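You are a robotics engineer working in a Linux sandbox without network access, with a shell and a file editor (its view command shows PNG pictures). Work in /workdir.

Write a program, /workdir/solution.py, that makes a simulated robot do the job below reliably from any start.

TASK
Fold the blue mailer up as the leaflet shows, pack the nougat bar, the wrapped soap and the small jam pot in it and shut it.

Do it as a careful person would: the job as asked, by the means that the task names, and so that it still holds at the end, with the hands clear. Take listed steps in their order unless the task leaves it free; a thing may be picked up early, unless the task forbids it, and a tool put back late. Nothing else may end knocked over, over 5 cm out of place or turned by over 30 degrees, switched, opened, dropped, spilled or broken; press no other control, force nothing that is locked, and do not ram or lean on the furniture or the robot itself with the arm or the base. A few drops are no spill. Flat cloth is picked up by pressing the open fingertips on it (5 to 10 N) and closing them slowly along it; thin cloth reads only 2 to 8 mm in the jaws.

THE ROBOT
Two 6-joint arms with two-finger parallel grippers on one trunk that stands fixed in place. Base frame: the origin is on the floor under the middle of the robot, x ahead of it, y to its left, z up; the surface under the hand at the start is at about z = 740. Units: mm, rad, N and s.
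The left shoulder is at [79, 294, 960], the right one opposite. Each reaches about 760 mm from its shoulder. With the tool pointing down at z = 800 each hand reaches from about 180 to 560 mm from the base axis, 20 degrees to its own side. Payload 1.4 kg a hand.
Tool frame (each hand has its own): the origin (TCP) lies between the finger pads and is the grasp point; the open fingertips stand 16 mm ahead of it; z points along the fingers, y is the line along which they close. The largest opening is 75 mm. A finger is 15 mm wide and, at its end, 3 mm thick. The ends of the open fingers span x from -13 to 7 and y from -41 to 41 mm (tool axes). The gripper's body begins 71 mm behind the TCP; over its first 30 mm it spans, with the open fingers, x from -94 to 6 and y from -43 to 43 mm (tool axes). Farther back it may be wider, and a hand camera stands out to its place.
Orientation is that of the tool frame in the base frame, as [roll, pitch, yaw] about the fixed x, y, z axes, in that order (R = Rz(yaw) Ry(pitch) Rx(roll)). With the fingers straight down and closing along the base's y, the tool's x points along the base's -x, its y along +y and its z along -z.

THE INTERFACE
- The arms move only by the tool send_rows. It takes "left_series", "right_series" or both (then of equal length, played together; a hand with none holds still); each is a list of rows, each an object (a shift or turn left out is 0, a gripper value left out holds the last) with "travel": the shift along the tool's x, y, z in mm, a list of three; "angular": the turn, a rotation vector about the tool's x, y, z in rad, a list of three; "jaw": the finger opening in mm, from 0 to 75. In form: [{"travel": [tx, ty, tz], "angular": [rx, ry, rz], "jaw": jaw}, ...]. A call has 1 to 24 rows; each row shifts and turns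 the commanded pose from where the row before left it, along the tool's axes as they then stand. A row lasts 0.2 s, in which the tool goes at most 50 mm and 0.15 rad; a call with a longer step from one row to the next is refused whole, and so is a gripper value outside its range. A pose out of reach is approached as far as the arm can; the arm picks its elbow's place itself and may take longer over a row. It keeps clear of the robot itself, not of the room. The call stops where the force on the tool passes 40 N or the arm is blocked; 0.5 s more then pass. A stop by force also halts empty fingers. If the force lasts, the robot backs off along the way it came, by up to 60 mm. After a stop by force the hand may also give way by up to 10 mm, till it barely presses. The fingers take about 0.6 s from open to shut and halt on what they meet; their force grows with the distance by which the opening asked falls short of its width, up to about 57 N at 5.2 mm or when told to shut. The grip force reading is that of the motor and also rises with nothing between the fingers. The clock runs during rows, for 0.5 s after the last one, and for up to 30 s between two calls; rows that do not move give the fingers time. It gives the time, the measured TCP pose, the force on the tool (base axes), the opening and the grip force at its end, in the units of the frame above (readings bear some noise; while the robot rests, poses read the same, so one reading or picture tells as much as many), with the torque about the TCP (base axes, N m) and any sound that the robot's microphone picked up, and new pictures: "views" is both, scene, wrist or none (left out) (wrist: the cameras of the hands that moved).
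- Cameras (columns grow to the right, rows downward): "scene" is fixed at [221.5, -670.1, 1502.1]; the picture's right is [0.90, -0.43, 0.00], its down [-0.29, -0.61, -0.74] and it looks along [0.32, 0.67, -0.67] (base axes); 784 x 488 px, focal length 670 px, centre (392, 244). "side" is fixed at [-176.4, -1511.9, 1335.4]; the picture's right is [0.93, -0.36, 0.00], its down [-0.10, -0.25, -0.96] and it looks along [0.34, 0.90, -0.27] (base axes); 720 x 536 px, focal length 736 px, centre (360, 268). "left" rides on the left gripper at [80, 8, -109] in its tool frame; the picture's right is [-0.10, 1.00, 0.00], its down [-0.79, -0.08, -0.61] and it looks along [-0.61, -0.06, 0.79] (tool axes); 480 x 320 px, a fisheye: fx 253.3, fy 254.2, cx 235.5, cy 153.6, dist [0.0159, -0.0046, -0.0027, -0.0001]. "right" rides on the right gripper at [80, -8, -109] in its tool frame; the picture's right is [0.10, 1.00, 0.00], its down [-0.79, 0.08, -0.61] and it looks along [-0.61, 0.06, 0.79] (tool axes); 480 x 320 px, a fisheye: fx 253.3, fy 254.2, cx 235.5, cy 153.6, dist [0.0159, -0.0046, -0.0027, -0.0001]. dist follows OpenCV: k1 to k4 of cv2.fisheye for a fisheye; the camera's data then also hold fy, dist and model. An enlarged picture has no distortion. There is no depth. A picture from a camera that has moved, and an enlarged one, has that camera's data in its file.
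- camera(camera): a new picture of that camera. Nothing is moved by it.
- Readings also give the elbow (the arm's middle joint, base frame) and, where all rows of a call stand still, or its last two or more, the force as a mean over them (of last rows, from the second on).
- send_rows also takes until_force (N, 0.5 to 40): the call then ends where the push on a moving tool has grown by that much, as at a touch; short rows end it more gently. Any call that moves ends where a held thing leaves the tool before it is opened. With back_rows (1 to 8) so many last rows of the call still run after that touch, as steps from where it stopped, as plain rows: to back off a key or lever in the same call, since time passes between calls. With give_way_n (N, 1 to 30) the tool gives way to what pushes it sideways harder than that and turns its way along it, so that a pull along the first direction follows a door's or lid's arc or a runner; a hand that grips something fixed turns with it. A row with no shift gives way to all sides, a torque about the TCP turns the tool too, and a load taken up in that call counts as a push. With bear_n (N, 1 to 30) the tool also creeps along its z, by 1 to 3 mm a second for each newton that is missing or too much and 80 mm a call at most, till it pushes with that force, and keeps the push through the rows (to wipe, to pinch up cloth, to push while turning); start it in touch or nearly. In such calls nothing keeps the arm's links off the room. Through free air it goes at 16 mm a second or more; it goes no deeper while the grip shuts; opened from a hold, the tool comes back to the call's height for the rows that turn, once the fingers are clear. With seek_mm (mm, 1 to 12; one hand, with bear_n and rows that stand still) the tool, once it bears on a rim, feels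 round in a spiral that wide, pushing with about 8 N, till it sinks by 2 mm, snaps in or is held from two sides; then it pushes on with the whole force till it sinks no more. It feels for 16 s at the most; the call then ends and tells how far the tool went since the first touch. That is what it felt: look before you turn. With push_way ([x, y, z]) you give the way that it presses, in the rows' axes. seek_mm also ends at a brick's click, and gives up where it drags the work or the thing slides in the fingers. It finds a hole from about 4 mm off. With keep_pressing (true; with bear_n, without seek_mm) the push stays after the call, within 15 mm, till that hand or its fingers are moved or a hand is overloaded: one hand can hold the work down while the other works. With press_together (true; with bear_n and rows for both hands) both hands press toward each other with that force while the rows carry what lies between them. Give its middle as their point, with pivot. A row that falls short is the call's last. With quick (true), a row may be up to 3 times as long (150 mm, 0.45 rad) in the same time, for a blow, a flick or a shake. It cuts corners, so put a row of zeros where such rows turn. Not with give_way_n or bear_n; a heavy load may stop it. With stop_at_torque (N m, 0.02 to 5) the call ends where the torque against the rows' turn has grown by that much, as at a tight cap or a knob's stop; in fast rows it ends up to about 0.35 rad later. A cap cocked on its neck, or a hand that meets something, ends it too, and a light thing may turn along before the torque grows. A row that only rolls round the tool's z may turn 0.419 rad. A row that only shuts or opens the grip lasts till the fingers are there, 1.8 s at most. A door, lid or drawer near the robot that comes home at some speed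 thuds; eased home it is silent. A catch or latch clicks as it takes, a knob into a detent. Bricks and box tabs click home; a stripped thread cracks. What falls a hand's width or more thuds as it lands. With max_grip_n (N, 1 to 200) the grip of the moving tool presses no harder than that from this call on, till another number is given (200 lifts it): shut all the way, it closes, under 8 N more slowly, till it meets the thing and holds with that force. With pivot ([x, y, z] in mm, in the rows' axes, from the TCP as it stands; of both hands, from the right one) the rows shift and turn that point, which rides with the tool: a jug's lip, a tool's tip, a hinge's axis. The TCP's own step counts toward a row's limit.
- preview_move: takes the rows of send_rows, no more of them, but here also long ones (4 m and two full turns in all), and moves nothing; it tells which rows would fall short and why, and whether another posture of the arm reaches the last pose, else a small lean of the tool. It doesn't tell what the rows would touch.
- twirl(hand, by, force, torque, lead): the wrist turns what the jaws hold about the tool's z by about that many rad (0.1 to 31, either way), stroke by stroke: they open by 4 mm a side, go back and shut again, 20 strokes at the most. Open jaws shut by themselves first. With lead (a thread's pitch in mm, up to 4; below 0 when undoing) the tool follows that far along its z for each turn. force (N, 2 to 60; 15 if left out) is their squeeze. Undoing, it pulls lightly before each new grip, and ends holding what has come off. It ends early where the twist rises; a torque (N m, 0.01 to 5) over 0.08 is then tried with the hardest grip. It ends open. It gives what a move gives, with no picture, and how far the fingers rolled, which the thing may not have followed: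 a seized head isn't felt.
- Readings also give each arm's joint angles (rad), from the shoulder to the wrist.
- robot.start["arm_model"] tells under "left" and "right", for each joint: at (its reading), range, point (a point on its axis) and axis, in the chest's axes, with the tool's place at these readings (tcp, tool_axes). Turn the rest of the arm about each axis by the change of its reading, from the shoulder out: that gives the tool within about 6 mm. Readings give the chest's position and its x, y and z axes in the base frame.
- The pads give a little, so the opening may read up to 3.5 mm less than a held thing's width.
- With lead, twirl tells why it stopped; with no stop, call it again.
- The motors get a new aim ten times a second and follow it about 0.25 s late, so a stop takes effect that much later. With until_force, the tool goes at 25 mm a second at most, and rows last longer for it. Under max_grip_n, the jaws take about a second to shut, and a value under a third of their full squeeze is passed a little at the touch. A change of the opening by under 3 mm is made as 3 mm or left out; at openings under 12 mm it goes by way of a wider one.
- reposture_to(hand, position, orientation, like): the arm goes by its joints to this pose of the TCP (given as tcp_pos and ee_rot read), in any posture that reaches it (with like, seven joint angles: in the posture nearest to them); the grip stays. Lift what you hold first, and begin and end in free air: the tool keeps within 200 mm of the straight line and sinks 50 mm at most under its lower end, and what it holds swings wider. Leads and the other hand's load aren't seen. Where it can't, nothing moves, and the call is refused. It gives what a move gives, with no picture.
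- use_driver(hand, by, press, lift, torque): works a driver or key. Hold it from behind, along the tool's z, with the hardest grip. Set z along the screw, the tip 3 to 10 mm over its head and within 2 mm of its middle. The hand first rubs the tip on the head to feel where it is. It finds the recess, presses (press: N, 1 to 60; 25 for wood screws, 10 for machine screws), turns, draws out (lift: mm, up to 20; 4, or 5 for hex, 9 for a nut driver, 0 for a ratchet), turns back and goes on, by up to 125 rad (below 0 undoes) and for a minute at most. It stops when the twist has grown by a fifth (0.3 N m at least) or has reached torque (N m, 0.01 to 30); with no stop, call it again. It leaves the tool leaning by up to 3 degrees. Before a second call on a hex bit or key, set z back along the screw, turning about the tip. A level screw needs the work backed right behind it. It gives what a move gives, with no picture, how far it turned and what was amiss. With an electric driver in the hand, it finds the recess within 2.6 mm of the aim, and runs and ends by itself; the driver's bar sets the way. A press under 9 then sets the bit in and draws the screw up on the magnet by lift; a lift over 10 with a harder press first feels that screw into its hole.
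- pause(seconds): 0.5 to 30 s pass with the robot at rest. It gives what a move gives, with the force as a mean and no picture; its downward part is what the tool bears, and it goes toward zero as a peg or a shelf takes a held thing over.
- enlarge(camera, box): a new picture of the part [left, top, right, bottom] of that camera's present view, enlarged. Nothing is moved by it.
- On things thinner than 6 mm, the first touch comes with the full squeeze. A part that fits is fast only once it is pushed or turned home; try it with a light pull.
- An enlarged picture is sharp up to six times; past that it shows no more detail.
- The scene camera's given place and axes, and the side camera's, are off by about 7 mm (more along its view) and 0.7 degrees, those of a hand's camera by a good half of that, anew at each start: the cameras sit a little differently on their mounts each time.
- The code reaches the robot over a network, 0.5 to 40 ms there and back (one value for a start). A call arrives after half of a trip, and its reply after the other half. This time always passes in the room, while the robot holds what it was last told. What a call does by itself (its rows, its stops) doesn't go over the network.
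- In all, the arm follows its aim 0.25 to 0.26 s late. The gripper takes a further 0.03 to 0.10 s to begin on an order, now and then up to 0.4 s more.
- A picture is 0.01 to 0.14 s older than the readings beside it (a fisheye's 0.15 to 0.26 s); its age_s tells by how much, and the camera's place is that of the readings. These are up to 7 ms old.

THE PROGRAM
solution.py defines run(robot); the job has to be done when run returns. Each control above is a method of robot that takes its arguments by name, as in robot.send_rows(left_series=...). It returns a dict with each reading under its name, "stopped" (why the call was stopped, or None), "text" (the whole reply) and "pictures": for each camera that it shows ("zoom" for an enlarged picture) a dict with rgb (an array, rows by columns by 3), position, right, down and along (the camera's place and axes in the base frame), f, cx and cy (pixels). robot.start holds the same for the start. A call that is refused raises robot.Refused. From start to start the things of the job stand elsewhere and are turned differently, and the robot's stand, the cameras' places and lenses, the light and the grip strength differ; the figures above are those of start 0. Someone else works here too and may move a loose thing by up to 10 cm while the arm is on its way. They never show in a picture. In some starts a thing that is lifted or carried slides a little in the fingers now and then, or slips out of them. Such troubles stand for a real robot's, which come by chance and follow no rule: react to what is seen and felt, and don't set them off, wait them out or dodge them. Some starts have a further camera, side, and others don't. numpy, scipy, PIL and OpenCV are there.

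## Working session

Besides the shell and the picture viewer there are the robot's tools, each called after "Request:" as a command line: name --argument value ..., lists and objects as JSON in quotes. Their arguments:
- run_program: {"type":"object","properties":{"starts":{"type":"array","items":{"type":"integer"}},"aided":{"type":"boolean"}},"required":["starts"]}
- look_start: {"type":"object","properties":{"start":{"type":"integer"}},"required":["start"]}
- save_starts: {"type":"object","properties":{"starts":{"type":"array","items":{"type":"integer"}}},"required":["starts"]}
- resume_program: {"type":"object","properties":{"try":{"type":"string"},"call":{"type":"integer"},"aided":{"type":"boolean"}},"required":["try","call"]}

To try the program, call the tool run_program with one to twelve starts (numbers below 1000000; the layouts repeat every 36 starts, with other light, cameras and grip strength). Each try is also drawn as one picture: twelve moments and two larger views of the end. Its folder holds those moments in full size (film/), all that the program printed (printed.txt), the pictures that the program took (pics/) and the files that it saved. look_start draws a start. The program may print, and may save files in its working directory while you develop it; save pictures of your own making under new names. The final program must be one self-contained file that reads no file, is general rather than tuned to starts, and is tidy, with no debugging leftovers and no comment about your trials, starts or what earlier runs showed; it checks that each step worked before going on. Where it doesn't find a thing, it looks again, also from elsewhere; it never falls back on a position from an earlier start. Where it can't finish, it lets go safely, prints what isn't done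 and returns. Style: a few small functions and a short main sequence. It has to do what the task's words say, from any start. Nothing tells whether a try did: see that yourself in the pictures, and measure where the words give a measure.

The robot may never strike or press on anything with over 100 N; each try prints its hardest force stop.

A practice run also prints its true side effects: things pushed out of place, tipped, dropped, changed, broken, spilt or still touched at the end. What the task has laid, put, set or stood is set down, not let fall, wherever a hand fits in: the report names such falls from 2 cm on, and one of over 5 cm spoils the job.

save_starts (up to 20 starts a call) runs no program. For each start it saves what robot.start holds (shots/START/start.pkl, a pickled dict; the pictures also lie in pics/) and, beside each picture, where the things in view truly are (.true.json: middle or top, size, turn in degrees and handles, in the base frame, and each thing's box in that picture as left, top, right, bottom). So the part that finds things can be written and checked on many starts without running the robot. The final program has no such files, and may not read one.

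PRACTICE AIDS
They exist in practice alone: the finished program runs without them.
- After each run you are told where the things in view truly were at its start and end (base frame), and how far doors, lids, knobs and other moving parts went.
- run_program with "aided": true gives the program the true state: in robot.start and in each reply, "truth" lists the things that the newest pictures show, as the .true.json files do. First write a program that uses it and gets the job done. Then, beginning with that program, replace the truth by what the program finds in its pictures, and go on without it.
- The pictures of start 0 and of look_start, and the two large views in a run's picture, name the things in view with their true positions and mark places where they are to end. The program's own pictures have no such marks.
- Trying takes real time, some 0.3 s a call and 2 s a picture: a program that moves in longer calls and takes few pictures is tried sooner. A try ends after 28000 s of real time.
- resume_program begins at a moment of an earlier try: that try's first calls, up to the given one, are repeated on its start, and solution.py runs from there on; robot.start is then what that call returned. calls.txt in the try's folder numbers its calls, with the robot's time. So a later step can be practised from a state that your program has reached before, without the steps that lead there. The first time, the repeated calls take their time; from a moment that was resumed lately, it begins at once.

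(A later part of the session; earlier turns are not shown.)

Request:
run_program --starts '[383,384,385,386,387,388,389,390,391,392,393,394]' --aided false

```text
start 383: the program ran to its end; ended at 560 s after 339 calls; force stops 0; side effects: none; picture: runs/112_start383/film.png
truly, at the start (base frame, mm): blue mailer middle [476.0, -27.0, 741.0], turned -123.0 degrees; nougat bar middle [618.0, 273.0, 748.0], turned -73.0 degrees; blue mailer inside top [479.0, -30.0, 743.0], turned -123.0 degrees; wrapped soap middle [621.0, 179.0, 750.0], turned 69.0 degrees; small jam pot middle [426.0, 239.0, 755.0], turned 30.0 degrees; blue mailer right front ear middle [342.0, -78.0, 741.0], turned to -0.0 degrees (shut 90.0, open 0.0); blue mailer front wall middle [403.0, 19.0, 741.0], turned to 0.0 degrees (shut 90.0, open 0.0); blue mailer left front ear middle [465.0, 116.0, 741.0], turned to -0.0 degrees (shut 90.0, open 0.0); blue mailer right outer wall middle [409.0, -132.0, 741.0], turned to -0.0 degrees (shut 90.0, open 0.0); blue mailer right wall top middle [391.0, -160.0, 741.0], turned to 0.0 degrees (shut 90.0, open 0.0); blue mailer right inner wall middle [373.0, -189.0, 741.0], turned to 0.0 degrees (shut 90.0, open 0.0); blue mailer left outer wall middle [542.0, 77.0, 741.0], turned to 0.0 degrees (shut 90.0, open 0.0); blue mailer left wall top middle [561.0, 106.0, 741.0], turned to 0.0 degrees (shut 90.0, open 0.0); blue mailer right back ear middle [486.0, -170.0, 741.0], turned to 0.0 degrees (shut 90.0, open 0.0); blue mailer left inner wall middle [579.0, 134.0, 741.0], turned to 0.0 degrees (shut 90.0, open 0.0); blue mailer back wall middle [549.0, -74.0, 741.0], turned to -0.0 degrees (shut 90.0, open 0.0)
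truly, at the end (base frame, mm): blue mailer middle [419.0, -88.0, 741.0], turned -90.0 degrees; nougat bar middle [422.0, -88.0, 751.0], turned 0.0 degrees; blue mailer inside top [423.0, -88.0, 743.0], turned -90.0 degrees; wrapped soap middle [422.0, -45.0, 753.0], turned 3.0 degrees; small jam pot middle [412.0, -137.0, 758.0], turned 39.0 degrees; blue mailer right wall top middle [418.0, -179.0, 803.0], turned to 81.4 degrees (shut 90.0, open 0.0); blue mailer right front ear middle [386.0, -178.0, 771.0], turned to 89.5 degrees (shut 90.0, open 0.0); blue mailer right outer wall middle [418.0, -182.0, 772.0], turned to 89.6 degrees (shut 90.0, open 0.0); blue mailer right inner wall middle [418.0, -175.0, 774.0], turned to 97.9 degrees (shut 90.0, open 0.0); blue mailer right lid wing middle [419.0, -170.0, 778.0], turned to 92.1 degrees (shut 90.0, open 0.0); blue mailer right back ear middle [449.0, -179.0, 770.0], turned to 89.5 degrees (shut 90.0, open 0.0); blue mailer lid middle [419.0, -88.0, 800.0], turned to 91.2 degrees (shut 90.0, open 0.0); blue mailer front wall middle [362.0, -88.0, 772.0], turned to 89.1 degrees (shut 90.0, open 0.0); blue mailer tuck flap middle [365.0, -88.0, 771.0], turned to 88.4 degrees (shut 90.0, open 0.0); blue mailer back wall middle [475.0, -89.0, 772.0], turned to 91.3 degrees (shut 90.0, open 0.0); blue mailer left wall top middle [420.0, 2.0, 803.0], turned to 79.8 degrees (shut 90.0, open 0.0)
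truly, parts that move: blue mailer right front ear turns from 90 (shut) to 0 (open) degrees: -0 at the start, -3.4 to 172 on the way, 89.5 at the end; blue mailer front wall turns from 90 (shut) to 0 (open) degrees: 0 at the start, 0 to 138.8 on the way, 89.1 at the end; blue mailer left front ear turns from 90 (shut) to 0 (open) degrees: -0 at the start, -3.4 to 165 on the way, 89.5 at the end; blue mailer right outer wall turns from 90 (shut) to 0 (open) degrees: -0 at the start, -1.5 to 90.4 on the way, 89.6 at the end; blue mailer right wall top turns from 90 (shut) to 0 (open) degrees: 0 at the start, 0 to 99 on the way, 81.4 at the end; blue mailer right inner wall turns from 90 (shut) to 0 (open) degrees: 0 at the start, 0 to 107.9 on the way, 97.9 at the end; blue mailer left outer wall turns from 90 (shut) to 0 (open) degrees: 0 at the start, -3.6 to 90.4 on the way, 89.6 at the end; blue mailer left wall top turns from 90 (shut) to 0 (open) degrees: 0 at the start, -0.2 to 80.1 on the way, 79.8 at the end
The mailer is folded, packed and shut.

start 384: the program ran to its end; ended at 679 s after 405 calls; force stops 0; side effects: none; picture: runs/112_start384/film.png
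truly, at the start (base frame, mm): blue mailer middle [468.0, -321.0, 741.0], turned -71.0 degrees; nougat bar middle [713.0, 8.0, 748.0], turned 112.0 degrees; blue mailer inside top [472.0, -320.0, 743.0], turned -71.0 degrees; wrapped soap middle [512.0, 6.0, 750.0], turned 34.0 degrees; small jam pot middle [486.0, 124.0, 755.0], turned 117.0 degrees; blue mailer left front ear middle [350.0, -240.0, 741.0], turned to -0.0 degrees (shut 90.0, open 0.0); blue mailer left outer wall middle [428.0, -204.0, 741.0], turned to -0.0 degrees (shut 90.0, open 0.0); blue mailer left wall top middle [417.0, -172.0, 741.0], turned to 0.0 degrees (shut 90.0, open 0.0); blue mailer left inner wall middle [407.0, -140.0, 741.0], turned to 0.0 degrees (shut 90.0, open 0.0); blue mailer front wall middle [386.0, -349.0, 741.0], turned to 0.0 degrees (shut 90.0, open 0.0); blue mailer left back ear middle [512.0, -185.0, 741.0], turned to 0.0 degrees (shut 90.0, open 0.0); blue mailer back wall middle [551.0, -293.0, 741.0], turned to -0.0 degrees (shut 90.0, open 0.0); blue mailer right front ear middle [423.0, -458.0, 741.0], turned to -0.0 degrees (shut 90.0, open 0.0); blue mailer right outer wall middle [508.0, -439.0, 741.0], turned to -0.0 degrees (shut 90.0, open 0.0); blue mailer left lid wing middle [599.0, -167.0, 741.0], turned to 0.0 degrees (shut 90.0, open 0.0); blue mailer lid middle [631.0, -266.0, 741.0], turned to -0.0 degrees (shut 90.0, open 0.0)
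truly, at the end (base frame, mm): blue mailer middle [411.0, -86.0, 741.0], turned -89.0 degrees; nougat bar middle [409.0, -88.0, 751.0], turned 179.0 degrees; blue mailer inside top [415.0, -86.0, 743.0], turned -89.0 degrees; wrapped soap middle [410.0, -42.0, 753.0], turned 177.0 degrees; small jam pot middle [402.0, -136.0, 758.0], turned 138.0 degrees; blue mailer right wall top middle [412.0, -177.0, 803.0], turned to 81.7 degrees (shut 90.0, open 0.0); blue mailer right front ear middle [380.0, -177.0, 771.0], turned to 89.5 degrees (shut 90.0, open 0.0); blue mailer right outer wall middle [412.0, -180.0, 772.0], turned to 89.6 degrees (shut 90.0, open 0.0); blue mailer right inner wall middle [412.0, -173.0, 773.0], turned to 97.5 degrees (shut 90.0, open 0.0); blue mailer right lid wing middle [412.0, -167.0, 778.0], turned to 94.2 degrees (shut 90.0, open 0.0); blue mailer right back ear middle [442.0, -176.0, 770.0], turned to 89.5 degrees (shut 90.0, open 0.0); blue mailer front wall middle [354.0, -87.0, 772.0], turned to 89.2 degrees (shut 90.0, open 0.0); blue mailer lid middle [411.0, -86.0, 800.0], turned to 91.2 degrees (shut 90.0, open 0.0); blue mailer tuck flap middle [357.0, -87.0, 771.0], turned to 88.4 degrees (shut 90.0, open 0.0); blue mailer back wall middle [467.0, -86.0, 772.0], turned to 91.2 degrees (shut 90.0, open 0.0); blue mailer left wall top middle [410.0, 4.0, 803.0], turned to 80.3 degrees (shut 90.0, open 0.0)
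truly, parts that move: blue mailer left front ear turns from 90 (shut) to 0 (open) degrees: -0 at the start, -2.9 to 166 on the way, 89.5 at the end; blue mailer left outer wall turns from 90 (shut) to 0 (open) degrees: -0 at the start, -3.9 to 90.4 on the way, 89.6 at the end; blue mailer left wall top turns from 90 (shut) to 0 (open) degrees: 0 at the start, -0.1 to 80.6 on the way, 80.3 at the end; blue mailer left inner wall turns from 90 (shut) to 0 (open) degrees: 0 at the start, 0 to 120.6 on the way, 98.9 at the end; blue mailer front wall turns from 90 (shut) to 0 (open) degrees: 0 at the start, 0 to 138.1 on the way, 89.2 at the end; blue mailer left back ear turns from 90 (shut) to 0 (open) degrees: 0 at the start, -0.5 to 172 on the way, 89.5 at the end; blue mailer back wall turns from 90 (shut) to 0 (open) degrees: -0 at the start, -0.1 to 92.4 on the way, 91.2 at the end; blue mailer right front ear turns from 90 (shut) to 0 (open) degrees: -0 at the start, -2.9 to 172 on the way, 89.5 at the end
The mailer is folded, packed and shut.

start 385: the program ran to its end; ended at 558 s after 331 calls; force stops 0; side effects: none; picture: runs/112_start385/film.png
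truly, at the start (base frame, mm): blue mailer middle [378.0, -53.0, 741.0], turned -72.0 degrees; nougat bar middle [436.0, 246.0, 748.0], turned -145.0 degrees; blue mailer inside top [382.0, -51.0, 743.0], turned -72.0 degrees; wrapped soap middle [343.0, 228.0, 750.0], turned -178.0 degrees; small jam pot middle [263.0, 235.0, 755.0], turned 93.0 degrees; blue mailer front wall middle [295.0, -79.0, 741.0], turned to 0.0 degrees (shut 90.0, open 0.0); blue mailer left front ear middle [261.0, 31.0, 741.0], turned to -0.0 degrees (shut 90.0, open 0.0); blue mailer left outer wall middle [340.0, 65.0, 741.0], turned to -0.0 degrees (shut 90.0, open 0.0); blue mailer left wall top middle [330.0, 98.0, 741.0], turned to 0.0 degrees (shut 90.0, open 0.0); blue mailer right front ear middle [331.0, -188.0, 741.0], turned to -0.0 degrees (shut 90.0, open 0.0); blue mailer left inner wall middle [320.0, 129.0, 741.0], turned to 0.0 degrees (shut 90.0, open 0.0); blue mailer back wall middle [461.0, -26.0, 741.0], turned to -0.0 degrees (shut 90.0, open 0.0); blue mailer left back ear middle [424.0, 83.0, 741.0], turned to 0.0 degrees (shut 90.0, open 0.0); blue mailer right outer wall middle [416.0, -171.0, 741.0], turned to -0.0 degrees (shut 90.0, open 0.0); blue mailer right wall top middle [426.0, -203.0, 741.0], turned to 0.0 degrees (shut 90.0, open 0.0); blue mailer right back ear middle [495.0, -136.0, 741.0], turned to 0.0 degrees (shut 90.0, open 0.0)
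truly, at the end (base frame, mm): blue mailer middle [395.0, -83.0, 741.0], turned -90.0 degrees; nougat bar middle [399.0, -86.0, 751.0], turned 179.0 degrees; blue mailer inside top [399.0, -83.0, 743.0], turned -90.0 degrees; wrapped soap middle [400.0, -41.0, 753.0], turned -178.0 degrees; small jam pot middle [391.0, -134.0, 758.0], turned 170.0 degrees; blue mailer right wall top middle [395.0, -173.0, 803.0], turned to 81.0 degrees (shut 90.0, open 0.0); blue mailer right front ear middle [363.0, -173.0, 771.0], turned to 89.5 degrees (shut 90.0, open 0.0); blue mailer right outer wall middle [395.0, -176.0, 772.0], turned to 89.6 degrees (shut 90.0, open 0.0); blue mailer right inner wall middle [395.0, -169.0, 774.0], turned to 98.2 degrees (shut 90.0, open 0.0); blue mailer right lid wing middle [395.0, -164.0, 778.0], turned to 92.2 degrees (shut 90.0, open 0.0); blue mailer right back ear middle [426.0, -173.0, 770.0], turned to 89.5 degrees (shut 90.0, open 0.0); blue mailer lid middle [395.0, -83.0, 800.0], turned to 91.2 degrees (shut 90.0, open 0.0); blue mailer front wall middle [338.0, -82.0, 772.0], turned to 89.1 degrees (shut 90.0, open 0.0); blue mailer tuck flap middle [341.0, -82.0, 771.0], turned to 88.4 degrees (shut 90.0, open 0.0); blue mailer back wall middle [451.0, -83.0, 772.0], turned to 91.3 degrees (shut 90.0, open 0.0); blue mailer left wall top middle [395.0, 8.0, 803.0], turned to 80.9 degrees (shut 90.0, open 0.0)
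truly, parts that move: blue mailer front wall turns from 90 (shut) to 0 (open) degrees: 0 at the start, 0 to 138.9 on the way, 89.1 at the end; blue mailer left front ear turns from 90 (shut) to 0 (open) degrees: -0 at the start, -3.3 to 165.5 on the way, 89.5 at the end; blue mailer left outer wall turns from 90 (shut) to 0 (open) degrees: -0 at the start, -5.2 to 90.5 on the way, 89.6 at the end; blue mailer left wall top turns from 90 (shut) to 0 (open) degrees: 0 at the start, -0.7 to 81.7 on the way, 80.9 at the end; blue mailer right front ear turns from 90 (shut) to 0 (open) degrees: -0 at the start, -3.3 to 172 on the way, 89.5 at the end; blue mailer left inner wall turns from 90 (shut) to 0 (open) degrees: 0 at the start, -0.2 to 121.9 on the way, 98.3 at the end; blue mailer back wall turns from 90 (shut) to 0 (open) degrees: -0 at the start, -3.4 to 92.4 on the way, 91.3 at the end; blue mailer left back ear turns from 90 (shut) to 0 (open) degrees: 0 at the start, -1.6 to 171.9 on the way, 89.5 at the end
The mailer is folded, packed and shut.

start 386: the program ran to its end; ended at 543 s after 325 calls; force stops 0; side effects: none; picture: runs/112_start386/film.png
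truly, at the start (base frame, mm): blue mailer middle [363.0, -165.0, 741.0], turned -90.0 degrees; nougat bar middle [685.0, 118.0, 748.0], turned 179.0 degrees; blue mailer inside top [367.0, -165.0, 743.0], turned -90.0 degrees; wrapped soap middle [355.0, 151.0, 750.0], turned -17.0 degrees; small jam pot middle [492.0, 150.0, 755.0], turned -62.0 degrees; blue mailer front wall middle [276.0, -165.0, 741.0], turned to 0.0 degrees (shut 90.0, open 0.0); blue mailer back wall middle [450.0, -165.0, 741.0], turned to -0.0 degrees (shut 90.0, open 0.0); blue mailer right outer wall middle [363.0, -289.0, 741.0], turned to -0.0 degrees (shut 90.0, open 0.0); blue mailer right front ear middle [277.0, -279.0, 741.0], turned to -0.0 degrees (shut 90.0, open 0.0); blue mailer right wall top middle [363.0, -322.0, 741.0], turned to 0.0 degrees (shut 90.0, open 0.0); blue mailer right back ear middle [449.0, -279.0, 741.0], turned to 0.0 degrees (shut 90.0, open 0.0); blue mailer left outer wall middle [363.0, -41.0, 741.0], turned to -0.0 degrees (shut 90.0, open 0.0); blue mailer left front ear middle [277.0, -50.0, 741.0], turned to -0.0 degrees (shut 90.0, open 0.0); blue mailer left back ear middle [449.0, -50.0, 741.0], turned to 0.0 degrees (shut 90.0, open 0.0); blue mailer left inner wall middle [363.0, 27.0, 741.0], turned to 0.0 degrees (shut 90.0, open 0.0); blue mailer right inner wall middle [363.0, -356.0, 741.0], turned to 0.0 degrees (shut 90.0, open 0.0)
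truly, at the end (base frame, mm): blue mailer middle [395.0, -82.0, 741.0], turned -89.0 degrees; nougat bar middle [398.0, -86.0, 751.0], turned 180.0 degrees; blue mailer inside top [399.0, -82.0, 743.0], turned -89.0 degrees; wrapped soap middle [399.0, -39.0, 753.0], turned -1.0 degrees; small jam pot middle [391.0, -134.0, 758.0], turned -44.0 degrees; blue mailer right wall top middle [396.0, -173.0, 803.0], turned to 80.9 degrees (shut 90.0, open 0.0); blue mailer right front ear middle [364.0, -173.0, 771.0], turned to 89.5 degrees (shut 90.0, open 0.0); blue mailer right outer wall middle [396.0, -176.0, 772.0], turned to 89.6 degrees (shut 90.0, open 0.0); blue mailer right inner wall middle [396.0, -169.0, 774.0], turned to 98.3 degrees (shut 90.0, open 0.0); blue mailer right lid wing middle [396.0, -164.0, 778.0], turned to 92.1 degrees (shut 90.0, open 0.0); blue mailer right back ear middle [427.0, -172.0, 770.0], turned to 89.5 degrees (shut 90.0, open 0.0); blue mailer lid middle [395.0, -82.0, 800.0], turned to 91.2 degrees (shut 90.0, open 0.0); blue mailer front wall middle [338.0, -83.0, 772.0], turned to 89.1 degrees (shut 90.0, open 0.0); blue mailer tuck flap middle [341.0, -83.0, 771.0], turned to 88.4 degrees (shut 90.0, open 0.0); blue mailer back wall middle [451.0, -82.0, 772.0], turned to 91.3 degrees (shut 90.0, open 0.0); blue mailer left wall top middle [394.0, 8.0, 803.0], turned to 80.4 degrees (shut 90.0, open 0.0)
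truly, parts that move: blue mailer front wall turns from 90 (shut) to 0 (open) degrees: 0 at the start, 0 to 137.9 on the way, 89.1 at the end; blue mailer back wall turns from 90 (shut) to 0 (open) degrees: -0 at the start, -1.3 to 92 on the way, 91.3 at the end; blue mailer right outer wall turns from 90 (shut) to 0 (open) degrees: -0 at the start, -1.2 to 90.4 on the way, 89.6 at the end; blue mailer right front ear turns from 90 (shut) to 0 (open) degrees: -0 at the start, -2.9 to 172 on the way, 89.5 at the end; blue mailer right wall top turns from 90 (shut) to 0 (open) degrees: 0 at the start, 0 to 98.7 on the way, 80.9 at the end; blue mailer right back ear turns from 90 (shut) to 0 (open) degrees: 0 at the start, -1.3 to 172 on the way, 89.5 at the end; blue mailer left outer wall turns from 90 (shut) to 0 (open) degrees: -0 at the start, -3.5 to 90.4 on the way, 89.6 at the end; blue mailer left front ear turns from 90 (shut) to 0 (open) degrees: -0 at the start, -2.9 to 164.9 on the way, 89.5 at the end
The mailer is folded, packed and shut.

start 387: the program ran to its end; ended at 567 s after 346 calls; force stops 0; side effects: none; picture: runs/112_start387/film.png
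truly, at the start (base frame, mm): blue mailer middle [424.0, -146.0, 741.0], turned -40.0 degrees; nougat bar middle [572.0, 187.0, 748.0], turned 148.0 degrees; blue mailer inside top [426.0, -143.0, 743.0], turned -40.0 degrees; wrapped soap middle [340.0, 123.0, 750.0], turned 9.0 degrees; small jam pot middle [447.0, 122.0, 755.0], turned -174.0 degrees; blue mailer left front ear middle [281.0, -137.0, 741.0], turned to -0.0 degrees (shut 90.0, open 0.0); blue mailer left outer wall middle [329.0, -66.0, 741.0], turned to -0.0 degrees (shut 90.0, open 0.0); blue mailer left wall top middle [303.0, -44.0, 741.0], turned to 0.0 degrees (shut 90.0, open 0.0); blue mailer left inner wall middle [278.0, -23.0, 741.0], turned to 0.0 degrees (shut 90.0, open 0.0); blue mailer front wall middle [368.0, -212.0, 741.0], turned to 0.0 degrees (shut 90.0, open 0.0); blue mailer left back ear middle [391.0, -6.0, 741.0], turned to 0.0 degrees (shut 90.0, open 0.0); blue mailer back wall middle [480.0, -79.0, 741.0], turned to -0.0 degrees (shut 90.0, open 0.0); blue mailer right front ear middle [456.0, -285.0, 741.0], turned to -0.0 degrees (shut 90.0, open 0.0); blue mailer left lid wing middle [455.0, 54.0, 741.0], turned to 0.0 degrees (shut 90.0, open 0.0); blue mailer right outer wall middle [518.0, -226.0, 741.0], turned to -0.0 degrees (shut 90.0, open 0.0); blue mailer lid middle [535.0, -14.0, 741.0], turned to -0.0 degrees (shut 90.0, open 0.0)
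truly, at the end (base frame, mm): blue mailer middle [390.0, -85.0, 741.0], turned -90.0 degrees; nougat bar middle [393.0, -86.0, 751.0], turned 180.0 degrees; blue mailer inside top [394.0, -85.0, 743.0], turned -90.0 degrees; wrapped soap middle [386.0, -43.0, 753.0], turned -1.0 degrees; small jam pot middle [385.0, -132.0, 758.0], turned -135.0 degrees; blue mailer right wall top middle [390.0, -175.0, 803.0], turned to 82.0 degrees (shut 90.0, open 0.0); blue mailer right front ear middle [358.0, -175.0, 771.0], turned to 89.5 degrees (shut 90.0, open 0.0); blue mailer right outer wall middle [390.0, -179.0, 772.0], turned to 89.6 degrees (shut 90.0, open 0.0); blue mailer right inner wall middle [390.0, -172.0, 773.0], turned to 97.2 degrees (shut 90.0, open 0.0); blue mailer right lid wing middle [391.0, -166.0, 778.0], turned to 92.2 degrees (shut 90.0, open 0.0); blue mailer right back ear middle [421.0, -175.0, 770.0], turned to 89.5 degrees (shut 90.0, open 0.0); blue mailer lid middle [390.0, -85.0, 800.0], turned to 91.2 degrees (shut 90.0, open 0.0); blue mailer front wall middle [333.0, -85.0, 772.0], turned to 89.1 degrees (shut 90.0, open 0.0); blue mailer tuck flap middle [336.0, -85.0, 771.0], turned to 88.4 degrees (shut 90.0, open 0.0); blue mailer back wall middle [446.0, -85.0, 772.0], turned to 91.3 degrees (shut 90.0, open 0.0); blue mailer left wall top middle [390.0, 5.0, 803.0], turned to 81.0 degrees (shut 90.0, open 0.0)
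truly, parts that move: blue mailer left front ear turns from 90 (shut) to 0 (open) degrees: -0 at the start, -3 to 165.8 on the way, 89.5 at the end; blue mailer left outer wall turns from 90 (shut) to 0 (open) degrees: -0 at the start, -2.8 to 90.4 on the way, 89.6 at the end; blue mailer left wall top turns from 90 (shut) to 0 (open) degrees: 0 at the start, 0 to 81.1 on the way, 81 at the end; blue mailer left inner wall turns from 90 (shut) to 0 (open) degrees: 0 at the start, 0 to 117.8 on the way, 98.3 at the end; blue mailer front wall turns from 90 (shut) to 0 (open) degrees: 0 at the start, 0 to 138.5 on the way, 89.1 at the end; blue mailer left back ear turns from 90 (shut) to 0 (open) degrees: 0 at the start, -2 to 171.9 on the way, 89.5 at the end; blue mailer back wall turns from 90 (shut) to 0 (open) degrees: -0 at the start, -2.8 to 92.4 on the way, 91.3 at the end; blue mailer right front ear turns from 90 (shut) to 0 (open) degrees: -0 at the start, -3.1 to 172 on the way, 89.5 at the end
The mailer is folded, packed and shut.

start 388: the program ran to its end; ended at 546 s after 330 calls; force stops 0; side effects: none; picture: runs/112_start388/film.png
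truly, at the start (base frame, mm): blue mailer middle [446.0, -189.0, 741.0], turned -73.0 degrees; nougat bar middle [519.0, 48.0, 748.0], turned -75.0 degrees; blue mailer inside top [450.0, -188.0, 743.0], turned -73.0 degrees; wrapped soap middle [701.0, 28.0, 750.0], turned -56.0 degrees; small jam pot middle [445.0, 53.0, 755.0], turned -178.0 degrees; blue mailer front wall middle [363.0, -214.0, 741.0], turned to 0.0 degrees (shut 90.0, open 0.0); blue mailer left front ear middle [331.0, -104.0, 741.0], turned to -0.0 degrees (shut 90.0, open 0.0); blue mailer right front ear middle [398.0, -324.0, 742.0], turned to 0.0 degrees (shut 90.0, open 0.0); blue mailer left outer wall middle [410.0, -70.0, 742.0], turned to 0.0 degrees (shut 90.0, open 0.0); blue mailer right outer wall middle [482.0, -308.0, 742.0], turned to 0.0 degrees (shut 90.0, open 0.0); blue mailer left wall top middle [401.0, -38.0, 742.0], turned to 0.0 degrees (shut 90.0, open 0.0); blue mailer back wall middle [530.0, -164.0, 742.0], turned to -0.0 degrees (shut 90.0, open 0.0); blue mailer right wall top middle [492.0, -340.0, 742.0], turned to 0.0 degrees (shut 90.0, open 0.0); blue mailer left inner wall middle [391.0, -6.0, 742.0], turned to 0.0 degrees (shut 90.0, open 0.0); blue mailer left back ear middle [495.0, -54.0, 741.0], turned to 0.0 degrees (shut 90.0, open 0.0); blue mailer right inner wall middle [502.0, -372.0, 742.0], turned to 0.0 degrees (shut 90.0, open 0.0)
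truly, at the end (base frame, mm): blue mailer middle [402.0, -89.0, 741.0], turned -90.0 degrees; nougat bar middle [406.0, -90.0, 751.0], turned 0.0 degrees; blue mailer inside top [406.0, -89.0, 743.0], turned -90.0 degrees; wrapped soap middle [408.0, -48.0, 753.0], turned 1.0 degrees; small jam pot middle [398.0, -137.0, 758.0], turned -146.0 degrees; blue mailer right wall top middle [402.0, -179.0, 803.0], turned to 81.7 degrees (shut 90.0, open 0.0); blue mailer right front ear middle [370.0, -179.0, 771.0], turned to 89.5 degrees (shut 90.0, open 0.0); blue mailer right outer wall middle [402.0, -182.0, 772.0], turned to 89.6 degrees (shut 90.0, open 0.0); blue mailer right inner wall middle [402.0, -175.0, 773.0], turned to 97.6 degrees (shut 90.0, open 0.0); blue mailer right lid wing middle [403.0, -170.0, 778.0], turned to 92.6 degrees (shut 90.0, open 0.0); blue mailer right back ear middle [433.0, -179.0, 770.0], turned to 89.5 degrees (shut 90.0, open 0.0); blue mailer lid middle [402.0, -89.0, 800.0], turned to 91.2 degrees (shut 90.0, open 0.0); blue mailer front wall middle [345.0, -89.0, 772.0], turned to 89.1 degrees (shut 90.0, open 0.0); blue mailer tuck flap middle [348.0, -89.0, 771.0], turned to 88.4 degrees (shut 90.0, open 0.0); blue mailer back wall middle [458.0, -89.0, 772.0], turned to 91.2 degrees (shut 90.0, open 0.0); blue mailer left wall top middle [402.0, 1.0, 803.0], turned to 80.2 degrees (shut 90.0, open 0.0)
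truly, parts that move: blue mailer front wall turns from 90 (shut) to 0 (open) degrees: 0 at the start, 0 to 138.1 on the way, 89.1 at the end; blue mailer left front ear turns from 90 (shut) to 0 (open) degrees: -0 at the start, -2.5 to 164.7 on the way, 89.5 at the end; blue mailer right front ear turns from 90 (shut) to 0 (open) degrees: 0 at the start, -2.7 to 172 on the way, 89.5 at the end; blue mailer left outer wall turns from 90 (shut) to 0 (open) degrees: 0 at the start, -5.3 to 90.5 on the way, 89.6 at the end; blue mailer right outer wall turns from 90 (shut) to 0 (open) degrees: 0 at the start, -1.1 to 90.4 on the way, 89.6 at the end; blue mailer left wall top turns from 90 (shut) to 0 (open) degrees: 0 at the start, -1.1 to 80.6 on the way, 80.2 at the end; blue mailer back wall turns from 90 (shut) to 0 (open) degrees: -0 at the start, -2 to 92.4 on the way, 91.2 at the end; blue mailer right wall top turns from 90 (shut) to 0 (open) degrees: 0 at the start, 0 to 98.9 on the way, 81.7 at the end
The mailer is folded, packed and shut.

start 389: the program ran to its end; ended at 568 s after 337 calls; force stops 0; side effects: none; picture: runs/112_start389/film.png
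truly, at the start (base frame, mm): blue mailer middle [480.0, -230.0, 741.0], turned -83.0 degrees; nougat bar middle [700.0, 3.0, 748.0], turned -179.0 degrees; blue mailer inside top [484.0, -230.0, 743.0], turned -83.0 degrees; wrapped soap middle [390.0, 33.0, 750.0], turned -30.0 degrees; small jam pot middle [517.0, 113.0, 755.0], turned 152.0 degrees; blue mailer front wall middle [394.0, -241.0, 741.0], turned to 0.0 degrees (shut 90.0, open 0.0); blue mailer left front ear middle [381.0, -127.0, 741.0], turned to -0.0 degrees (shut 90.0, open 0.0); blue mailer left outer wall middle [465.0, -107.0, 741.0], turned to -0.0 degrees (shut 90.0, open 0.0); blue mailer left wall top middle [460.0, -73.0, 741.0], turned to 0.0 degrees (shut 90.0, open 0.0); blue mailer right front ear middle [409.0, -355.0, 741.0], turned to -0.0 degrees (shut 90.0, open 0.0); blue mailer left inner wall middle [456.0, -40.0, 741.0], turned to 0.0 degrees (shut 90.0, open 0.0); blue mailer right outer wall middle [495.0, -353.0, 741.0], turned to -0.0 degrees (shut 90.0, open 0.0); blue mailer back wall middle [566.0, -220.0, 741.0], turned to -0.0 degrees (shut 90.0, open 0.0); blue mailer left back ear middle [551.0, -106.0, 741.0], turned to 0.0 degrees (shut 90.0, open 0.0); blue mailer right wall top middle [499.0, -387.0, 741.0], turned to 0.0 degrees (shut 90.0, open 0.0); blue mailer right back ear middle [579.0, -334.0, 741.0], turned to 0.0 degrees (shut 90.0, open 0.0)
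truly, at the end (base frame, mm): blue mailer middle [410.0, -92.0, 741.0], turned -87.0 degrees; nougat bar middle [413.0, -91.0, 751.0], turned -178.0 degrees; blue mailer inside top [414.0, -92.0, 743.0], turned -87.0 degrees; wrapped soap middle [410.0, -48.0, 753.0], turned 3.0 degrees; small jam pot middle [403.0, -138.0, 758.0], turned 175.0 degrees; blue mailer right wall top middle [414.0, -182.0, 803.0], turned to 82.5 degrees (shut 90.0, open 0.0); blue mailer right front ear middle [383.0, -184.0, 771.0], turned to 89.5 degrees (shut 90.0, open 0.0); blue mailer right outer wall middle [415.0, -185.0, 772.0], turned to 89.6 degrees (shut 90.0, open 0.0); blue mailer right inner wall middle [414.0, -178.0, 773.0], turned to 96.8 degrees (shut 90.0, open 0.0); blue mailer right lid wing middle [414.0, -170.0, 778.0], turned to 101.1 degrees (shut 90.0, open 0.0); blue mailer right back ear middle [445.0, -181.0, 770.0], turned to 89.5 degrees (shut 90.0, open 0.0); blue mailer front wall middle [353.0, -95.0, 772.0], turned to 89.2 degrees (shut 90.0, open 0.0); blue mailer tuck flap middle [356.0, -95.0, 771.0], turned to 88.4 degrees (shut 90.0, open 0.0); blue mailer lid middle [410.0, -92.0, 800.0], turned to 91.2 degrees (shut 90.0, open 0.0); blue mailer back wall middle [466.0, -89.0, 772.0], turned to 91.2 degrees (shut 90.0, open 0.0); blue mailer left lid wing middle [407.0, -15.0, 778.0], turned to 103.3 degrees (shut 90.0, open 0.0)
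truly, parts that move: blue mailer front wall turns from 90 (shut) to 0 (open) degrees: 0 at the start, 0 to 137.9 on the way, 89.2 at the end; blue mailer left front ear turns from 90 (shut) to 0 (open) degrees: -0 at the start, -2.4 to 166.5 on the way, 89.5 at the end; blue mailer left outer wall turns from 90 (shut) to 0 (open) degrees: -0 at the start, -4.6 to 90.5 on the way, 89.6 at the end; blue mailer left wall top turns from 90 (shut) to 0 (open) degrees: 0 at the start, -1.2 to 80.1 on the way, 79.8 at the end; blue mailer right front ear turns from 90 (shut) to 0 (open) degrees: -0 at the start, -2.4 to 172 on the way, 89.5 at the end; blue mailer left inner wall turns from 90 (shut) to 0 (open) degrees: 0 at the start, -0.7 to 122.1 on the way, 99.4 at the end; blue mailer right outer wall turns from 90 (shut) to 0 (open) degrees: -0 at the start, -1.3 to 90.4 on the way, 89.6 at the end; blue mailer back wall turns from 90 (shut) to 0 (open) degrees: -0 at the start, -0 to 92.4 on the way, 91.2 at the end
The mailer is folded, packed and shut.

start 390: the program ran to its end; ended at 319 s after 198 calls; force stops 0; side effects: none; picture: runs/112_start390/film.png
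truly, at the start (base frame, mm): blue mailer middle [416.0, -180.0, 741.0], turned -72.0 degrees; nougat bar middle [581.0, 104.0, 748.0], turned -57.0 degrees; blue mailer inside top [420.0, -179.0, 743.0], turned -72.0 degrees; wrapped soap middle [493.0, 86.0, 750.0], turned -165.0 degrees; small jam pot middle [389.0, 103.0, 755.0], turned 106.0 degrees; blue mailer front wall middle [334.0, -206.0, 741.0], turned to 0.0 degrees (shut 90.0, open 0.0); blue mailer left front ear middle [300.0, -97.0, 741.0], turned to -0.0 degrees (shut 90.0, open 0.0); blue mailer left outer wall middle [379.0, -62.0, 741.0], turned to -0.0 degrees (shut 90.0, open 0.0); blue mailer right front ear middle [370.0, -316.0, 741.0], turned to -0.0 degrees (shut 90.0, open 0.0); blue mailer left wall top middle [369.0, -30.0, 741.0], turned to 0.0 degrees (shut 90.0, open 0.0); blue mailer back wall middle [500.0, -154.0, 741.0], turned to -0.0 degrees (shut 90.0, open 0.0); blue mailer right outer wall middle [454.0, -298.0, 741.0], turned to -0.0 degrees (shut 90.0, open 0.0); blue mailer left back ear middle [463.0, -45.0, 741.0], turned to 0.0 degrees (shut 90.0, open 0.0); blue mailer left inner wall middle [358.0, 2.0, 741.0], turned to 0.0 degrees (shut 90.0, open 0.0); blue mailer right wall top middle [464.0, -330.0, 741.0], turned to 0.0 degrees (shut 90.0, open 0.0); blue mailer right back ear middle [533.0, -264.0, 741.0], turned to 0.0 degrees (shut 90.0, open 0.0)
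truly, at the end (base frame, mm): blue mailer middle [384.0, -168.0, 741.0], turned -96.0 degrees; nougat bar middle [581.0, 104.0, 748.0], turned -57.0 degrees; blue mailer inside top [388.0, -169.0, 743.0], turned -96.0 degrees; wrapped soap middle [493.0, 87.0, 750.0], turned -165.0 degrees; small jam pot middle [389.0, 103.0, 755.0], turned 106.0 degrees; blue mailer right inner wall middle [367.0, -330.0, 780.0], turned to 0.6 degrees (shut 90.0, open 0.0); blue mailer right lid wing middle [450.0, -280.0, 856.0], turned to 0.1 degrees (shut 90.0, open 0.0); blue mailer right front ear middle [324.0, -259.0, 779.0], turned to 74.4 degrees (shut 90.0, open 0.0); blue mailer right wall top middle [368.0, -322.0, 748.0], turned to 73.3 degrees (shut 90.0, open 0.0); blue mailer right outer wall middle [371.0, -291.0, 743.0], turned to 2.6 degrees (shut 90.0, open 0.0); blue mailer right back ear middle [411.0, -263.0, 775.0], turned to 85.9 degrees (shut 90.0, open 0.0); blue mailer tuck flap middle [475.0, -178.0, 936.0], turned to 1.3 degrees (shut 90.0, open 0.0); blue mailer lid middle [461.0, -176.0, 856.0], turned to 0.1 degrees (shut 90.0, open 0.0); blue mailer front wall middle [313.0, -161.0, 768.0], turned to 60.7 degrees (shut 90.0, open 0.0); blue mailer back wall middle [445.0, -175.0, 772.0], turned to 79.5 degrees (shut 90.0, open 0.0); blue mailer left front ear middle [344.0, -73.0, 779.0], turned to 87.5 degrees (shut 90.0, open 0.0)
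truly, parts that move: blue mailer front wall turns from 90 (shut) to 0 (open) degrees: 0 at the start, 0 to 138.1 on the way, 60.7 at the end; blue mailer left front ear turns from 90 (shut) to 0 (open) degrees: -0 at the start, -2.7 to 166.1 on the way, 87.5 at the end; blue mailer left outer wall turns from 90 (shut) to 0 (open) degrees: -0 at the start, -4.3 to 90.5 on the way, 51.6 at the end; blue mailer right front ear turns from 90 (shut) to 0 (open) degrees: -0 at the start, -2.7 to 125.9 on the way, 74.4 at the end; blue mailer left wall top turns from 90 (shut) to 0 (open) degrees: 0 at the start, -0.6 to 62.1 on the way, 34 at the end; blue mailer back wall turns from 90 (shut) to 0 (open) degrees: -0 at the start, -1 to 92.4 on the way, 79.5 at the end; blue mailer right outer wall turns from 90 (shut) to 0 (open) degrees: -0 at the start, -1.2 to 16.5 on the way, 2.6 at the end; blue mailer left back ear turns from 90 (shut) to 0 (open) degrees: 0 at the start, -0.8 to 172 on the way, 88.2 at the end
Stopped: the right wall did not roll over. Not done: folding it, packing the goods, shutting the lid

start 391: the program ran to its end; ended at 545 s after 334 calls; force stops 0; side effects: none; picture: runs/112_start391/film.png
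truly, at the start (base frame, mm): blue mailer middle [470.0, -162.0, 741.0], turned -65.0 degrees; nougat bar middle [624.0, 239.0, 748.0], turned 172.0 degrees; blue mailer inside top [474.0, -160.0, 743.0], turned -65.0 degrees; wrapped soap middle [580.0, 126.0, 750.0], turned -58.0 degrees; small jam pot middle [476.0, 186.0, 755.0], turned 5.0 degrees; blue mailer left front ear middle [343.0, -95.0, 741.0], turned to -0.0 degrees (shut 90.0, open 0.0); blue mailer left outer wall middle [417.0, -50.0, 741.0], turned to -0.0 degrees (shut 90.0, open 0.0); blue mailer front wall middle [391.0, -199.0, 741.0], turned to 0.0 degrees (shut 90.0, open 0.0); blue mailer left wall top middle [402.0, -19.0, 741.0], turned to 0.0 degrees (shut 90.0, open 0.0); blue mailer left inner wall middle [388.0, 11.0, 741.0], turned to 0.0 degrees (shut 90.0, open 0.0); blue mailer left back ear middle [498.0, -21.0, 741.0], turned to 0.0 degrees (shut 90.0, open 0.0); blue mailer right front ear middle [442.0, -302.0, 741.0], turned to -0.0 degrees (shut 90.0, open 0.0); blue mailer back wall middle [549.0, -125.0, 741.0], turned to -0.0 degrees (shut 90.0, open 0.0); blue mailer right outer wall middle [523.0, -274.0, 741.0], turned to -0.0 degrees (shut 90.0, open 0.0); blue mailer left lid wing middle [582.0, 6.0, 741.0], turned to 0.0 degrees (shut 90.0, open 0.0); blue mailer right wall top middle [537.0, -305.0, 741.0], turned to 0.0 degrees (shut 90.0, open 0.0)
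truly, at the end (base frame, mm): blue mailer middle [407.0, -80.0, 741.0], turned -90.0 degrees; nougat bar middle [412.0, -83.0, 751.0], turned 180.0 degrees; blue mailer inside top [411.0, -80.0, 743.0], turned -90.0 degrees; wrapped soap middle [411.0, -37.0, 753.0], turned -2.0 degrees; small jam pot middle [402.0, -132.0, 758.0], turned 17.0 degrees; blue mailer right wall top middle [407.0, -170.0, 803.0], turned to 80.8 degrees (shut 90.0, open 0.0); blue mailer right front ear middle [375.0, -170.0, 771.0], turned to 89.5 degrees (shut 90.0, open 0.0); blue mailer right outer wall middle [407.0, -174.0, 772.0], turned to 89.6 degrees (shut 90.0, open 0.0); blue mailer right inner wall middle [407.0, -167.0, 774.0], turned to 98.5 degrees (shut 90.0, open 0.0); blue mailer right lid wing middle [408.0, -161.0, 778.0], turned to 92.2 degrees (shut 90.0, open 0.0); blue mailer right back ear middle [438.0, -170.0, 770.0], turned to 89.5 degrees (shut 90.0, open 0.0); blue mailer front wall middle [350.0, -80.0, 772.0], turned to 89.1 degrees (shut 90.0, open 0.0); blue mailer lid middle [407.0, -80.0, 800.0], turned to 91.2 degrees (shut 90.0, open 0.0); blue mailer tuck flap middle [353.0, -80.0, 771.0], turned to 88.4 degrees (shut 90.0, open 0.0); blue mailer back wall middle [463.0, -80.0, 772.0], turned to 91.2 degrees (shut 90.0, open 0.0); blue mailer left wall top middle [407.0, 10.0, 803.0], turned to 80.1 degrees (shut 90.0, open 0.0)
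truly, parts that move: blue mailer left front ear turns from 90 (shut) to 0 (open) degrees: -0 at the start, -2.7 to 165.2 on the way, 89.5 at the end; blue mailer left outer wall turns from 90 (shut) to 0 (open) degrees: -0 at the start, -3.6 to 90.4 on the way, 89.6 at the end; blue mailer front wall turns from 90 (shut) to 0 (open) degrees: 0 at the start, 0 to 137.9 on the way, 89.1 at the end; blue mailer left wall top turns from 90 (shut) to 0 (open) degrees: 0 at the start, -0.1 to 80.2 on the way, 80.1 at the end; blue mailer left inner wall turns from 90 (shut) to 0 (open) degrees: 0 at the start, 0 to 118 on the way, 99.1 at the end; blue mailer left back ear turns from 90 (shut) to 0 (open) degrees: 0 at the start, -1.7 to 172 on the way, 89.5 at the end; blue mailer right front ear turns from 90 (shut) to 0 (open) degrees: -0 at the start, -2.8 to 172 on the way, 89.5 at the end; blue mailer back wall turns from 90 (shut) to 0 (open) degrees: -0 at the start, -0.1 to 92.4 on the way, 91.2 at the end
The mailer is folded, packed and shut.

start 392: the program ran to its end; ended at 522 s after 307 calls; force stops 0; side effects: none; picture: runs/112_start392/film.png
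truly, at the start (base frame, mm): blue mailer middle [352.0, -162.0, 741.0], turned -102.0 degrees; nougat bar middle [567.0, 146.0, 748.0], turned -50.0 degrees; blue mailer inside top [356.0, -163.0, 743.0], turned -102.0 degrees; wrapped soap middle [366.0, 173.0, 750.0], turned -132.0 degrees; small jam pot middle [274.0, 244.0, 755.0], turned 48.0 degrees; blue mailer front wall middle [267.0, -143.0, 741.0], turned to 0.0 degrees (shut 90.0, open 0.0); blue mailer left front ear middle [293.0, -31.0, 741.0], turned to -0.0 degrees (shut 90.0, open 0.0); blue mailer left outer wall middle [379.0, -41.0, 741.0], turned to -0.0 degrees (shut 90.0, open 0.0); blue mailer left wall top middle [386.0, -8.0, 741.0], turned to 0.0 degrees (shut 90.0, open 0.0); blue mailer back wall middle [437.0, -181.0, 741.0], turned to -0.0 degrees (shut 90.0, open 0.0); blue mailer left back ear middle [460.0, -68.0, 741.0], turned to 0.0 degrees (shut 90.0, open 0.0); blue mailer right front ear middle [243.0, -256.0, 741.0], turned to -0.0 degrees (shut 90.0, open 0.0); blue mailer left inner wall middle [393.0, 25.0, 741.0], turned to 0.0 degrees (shut 90.0, open 0.0); blue mailer right outer wall middle [325.0, -283.0, 741.0], turned to -0.0 degrees (shut 90.0, open 0.0); blue mailer right back ear middle [411.0, -293.0, 741.0], turned to 0.0 degrees (shut 90.0, open 0.0); blue mailer right wall top middle [318.0, -316.0, 741.0], turned to 0.0 degrees (shut 90.0, open 0.0)
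truly, at the end (base frame, mm): blue mailer middle [397.0, -86.0, 741.0], turned -91.0 degrees; nougat bar middle [403.0, -86.0, 751.0], turned -1.0 degrees; blue mailer inside top [401.0, -86.0, 743.0], turned -91.0 degrees; wrapped soap middle [400.0, -41.0, 753.0], turned 177.0 degrees; small jam pot middle [391.0, -134.0, 758.0], turned 122.0 degrees; blue mailer right wall top middle [396.0, -176.0, 803.0], turned to 80.9 degrees (shut 90.0, open 0.0); blue mailer right front ear middle [364.0, -176.0, 771.0], turned to 89.5 degrees (shut 90.0, open 0.0); blue mailer right outer wall middle [396.0, -179.0, 772.0], turned to 89.6 degrees (shut 90.0, open 0.0); blue mailer right inner wall middle [396.0, -172.0, 774.0], turned to 98.3 degrees (shut 90.0, open 0.0); blue mailer right lid wing middle [397.0, -167.0, 778.0], turned to 92.8 degrees (shut 90.0, open 0.0); blue mailer right back ear middle [427.0, -176.0, 770.0], turned to 89.5 degrees (shut 90.0, open 0.0); blue mailer lid middle [398.0, -86.0, 800.0], turned to 91.2 degrees (shut 90.0, open 0.0); blue mailer front wall middle [340.0, -85.0, 772.0], turned to 89.1 degrees (shut 90.0, open 0.0); blue mailer tuck flap middle [343.0, -85.0, 771.0], turned to 88.4 degrees (shut 90.0, open 0.0); blue mailer back wall middle [453.0, -87.0, 772.0], turned to 91.2 degrees (shut 90.0, open 0.0); blue mailer left wall top middle [399.0, 4.0, 803.0], turned to 80.1 degrees (shut 90.0, open 0.0)
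truly, parts that move: blue mailer front wall turns from 90 (shut) to 0 (open) degrees: 0 at the start, 0 to 138.7 on the way, 89.1 at the end; blue mailer left front ear turns from 90 (shut) to 0 (open) degrees: -0 at the start, -3.3 to 167.2 on the way, 89.5 at the end; blue mailer left outer wall turns from 90 (shut) to 0 (open) degrees: -0 at the start, -4.5 to 90.4 on the way, 89.6 at the end; blue mailer left wall top turns from 90 (shut) to 0 (open) degrees: 0 at the start, -0.7 to 80.5 on the way, 80.1 at the end; blue mailer back wall turns from 90 (shut) to 0 (open) degrees: -0 at the start, -1.2 to 92.4 on the way, 91.2 at the end; blue mailer left back ear turns from 90 (shut) to 0 (open) degrees: 0 at the start, -1 to 172 on the way, 89.5 at the end; blue mailer right front ear turns from 90 (shut) to 0 (open) degrees: -0 at the start, -3.4 to 172 on the way, 89.5 at the end; blue mailer left inner wall turns from 90 (shut) to 0 (open) degrees: 0 at the start, -0.3 to 120.4 on the way, 99.1 at the end
The mailer is folded, packed and shut.

start 393: the program ran to its end; ended at 527 s after 315 calls; force stops 0; side effects: none; picture: runs/112_start393/film.png
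truly, at the start (base frame, mm): blue mailer middle [352.0, -233.0, 741.0], turned -112.0 degrees; nougat bar middle [465.0, 32.0, 748.0], turned 20.0 degrees; blue mailer inside top [356.0, -235.0, 743.0], turned -112.0 degrees; wrapped soap middle [586.0, 8.0, 750.0], turned 45.0 degrees; small jam pot middle [321.0, 22.0, 755.0], turned 31.0 degrees; blue mailer right outer wall middle [307.0, -348.0, 741.0], turned to -0.0 degrees (shut 90.0, open 0.0); blue mailer right back ear middle [390.0, -371.0, 741.0], turned to 0.0 degrees (shut 90.0, open 0.0); blue mailer right wall top middle [294.0, -380.0, 741.0], turned to 0.0 degrees (shut 90.0, open 0.0); blue mailer back wall middle [433.0, -265.0, 741.0], turned to -0.0 degrees (shut 90.0, open 0.0); blue mailer right front ear middle [230.0, -308.0, 741.0], turned to -0.0 degrees (shut 90.0, open 0.0); blue mailer right inner wall middle [282.0, -411.0, 741.0], turned to 0.0 degrees (shut 90.0, open 0.0); blue mailer front wall middle [272.0, -201.0, 741.0], turned to 0.0 degrees (shut 90.0, open 0.0); blue mailer right lid wing middle [475.0, -394.0, 741.0], turned to 0.0 degrees (shut 90.0, open 0.0); blue mailer left front ear middle [315.0, -95.0, 741.0], turned to -0.0 degrees (shut 90.0, open 0.0); blue mailer lid middle [513.0, -297.0, 741.0], turned to -0.0 degrees (shut 90.0, open 0.0); blue mailer left outer wall middle [398.0, -118.0, 741.0], turned to -0.0 degrees (shut 90.0, open 0.0)
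truly, at the end (base frame, mm): blue mailer middle [394.0, -87.0, 741.0], turned -90.0 degrees; nougat bar middle [396.0, -87.0, 751.0], turned -1.0 degrees; blue mailer inside top [398.0, -87.0, 743.0], turned -90.0 degrees; wrapped soap middle [400.0, -46.0, 753.0], turned 179.0 degrees; small jam pot middle [388.0, -136.0, 758.0], turned 77.0 degrees; blue mailer right wall top middle [393.0, -178.0, 803.0], turned to 81.7 degrees (shut 90.0, open 0.0); blue mailer right front ear middle [361.0, -177.0, 771.0], turned to 89.5 degrees (shut 90.0, open 0.0); blue mailer right outer wall middle [393.0, -181.0, 772.0], turned to 89.6 degrees (shut 90.0, open 0.0); blue mailer right inner wall middle [393.0, -174.0, 773.0], turned to 97.5 degrees (shut 90.0, open 0.0); blue mailer right lid wing middle [394.0, -168.0, 778.0], turned to 93.7 degrees (shut 90.0, open 0.0); blue mailer right back ear middle [424.0, -178.0, 770.0], turned to 89.5 degrees (shut 90.0, open 0.0); blue mailer lid middle [394.0, -87.0, 800.0], turned to 91.2 degrees (shut 90.0, open 0.0); blue mailer front wall middle [337.0, -87.0, 772.0], turned to 89.2 degrees (shut 90.0, open 0.0); blue mailer tuck flap middle [340.0, -87.0, 771.0], turned to 88.4 degrees (shut 90.0, open 0.0); blue mailer back wall middle [450.0, -88.0, 772.0], turned to 91.2 degrees (shut 90.0, open 0.0); blue mailer left wall top middle [394.0, 3.0, 803.0], turned to 80.3 degrees (shut 90.0, open 0.0)
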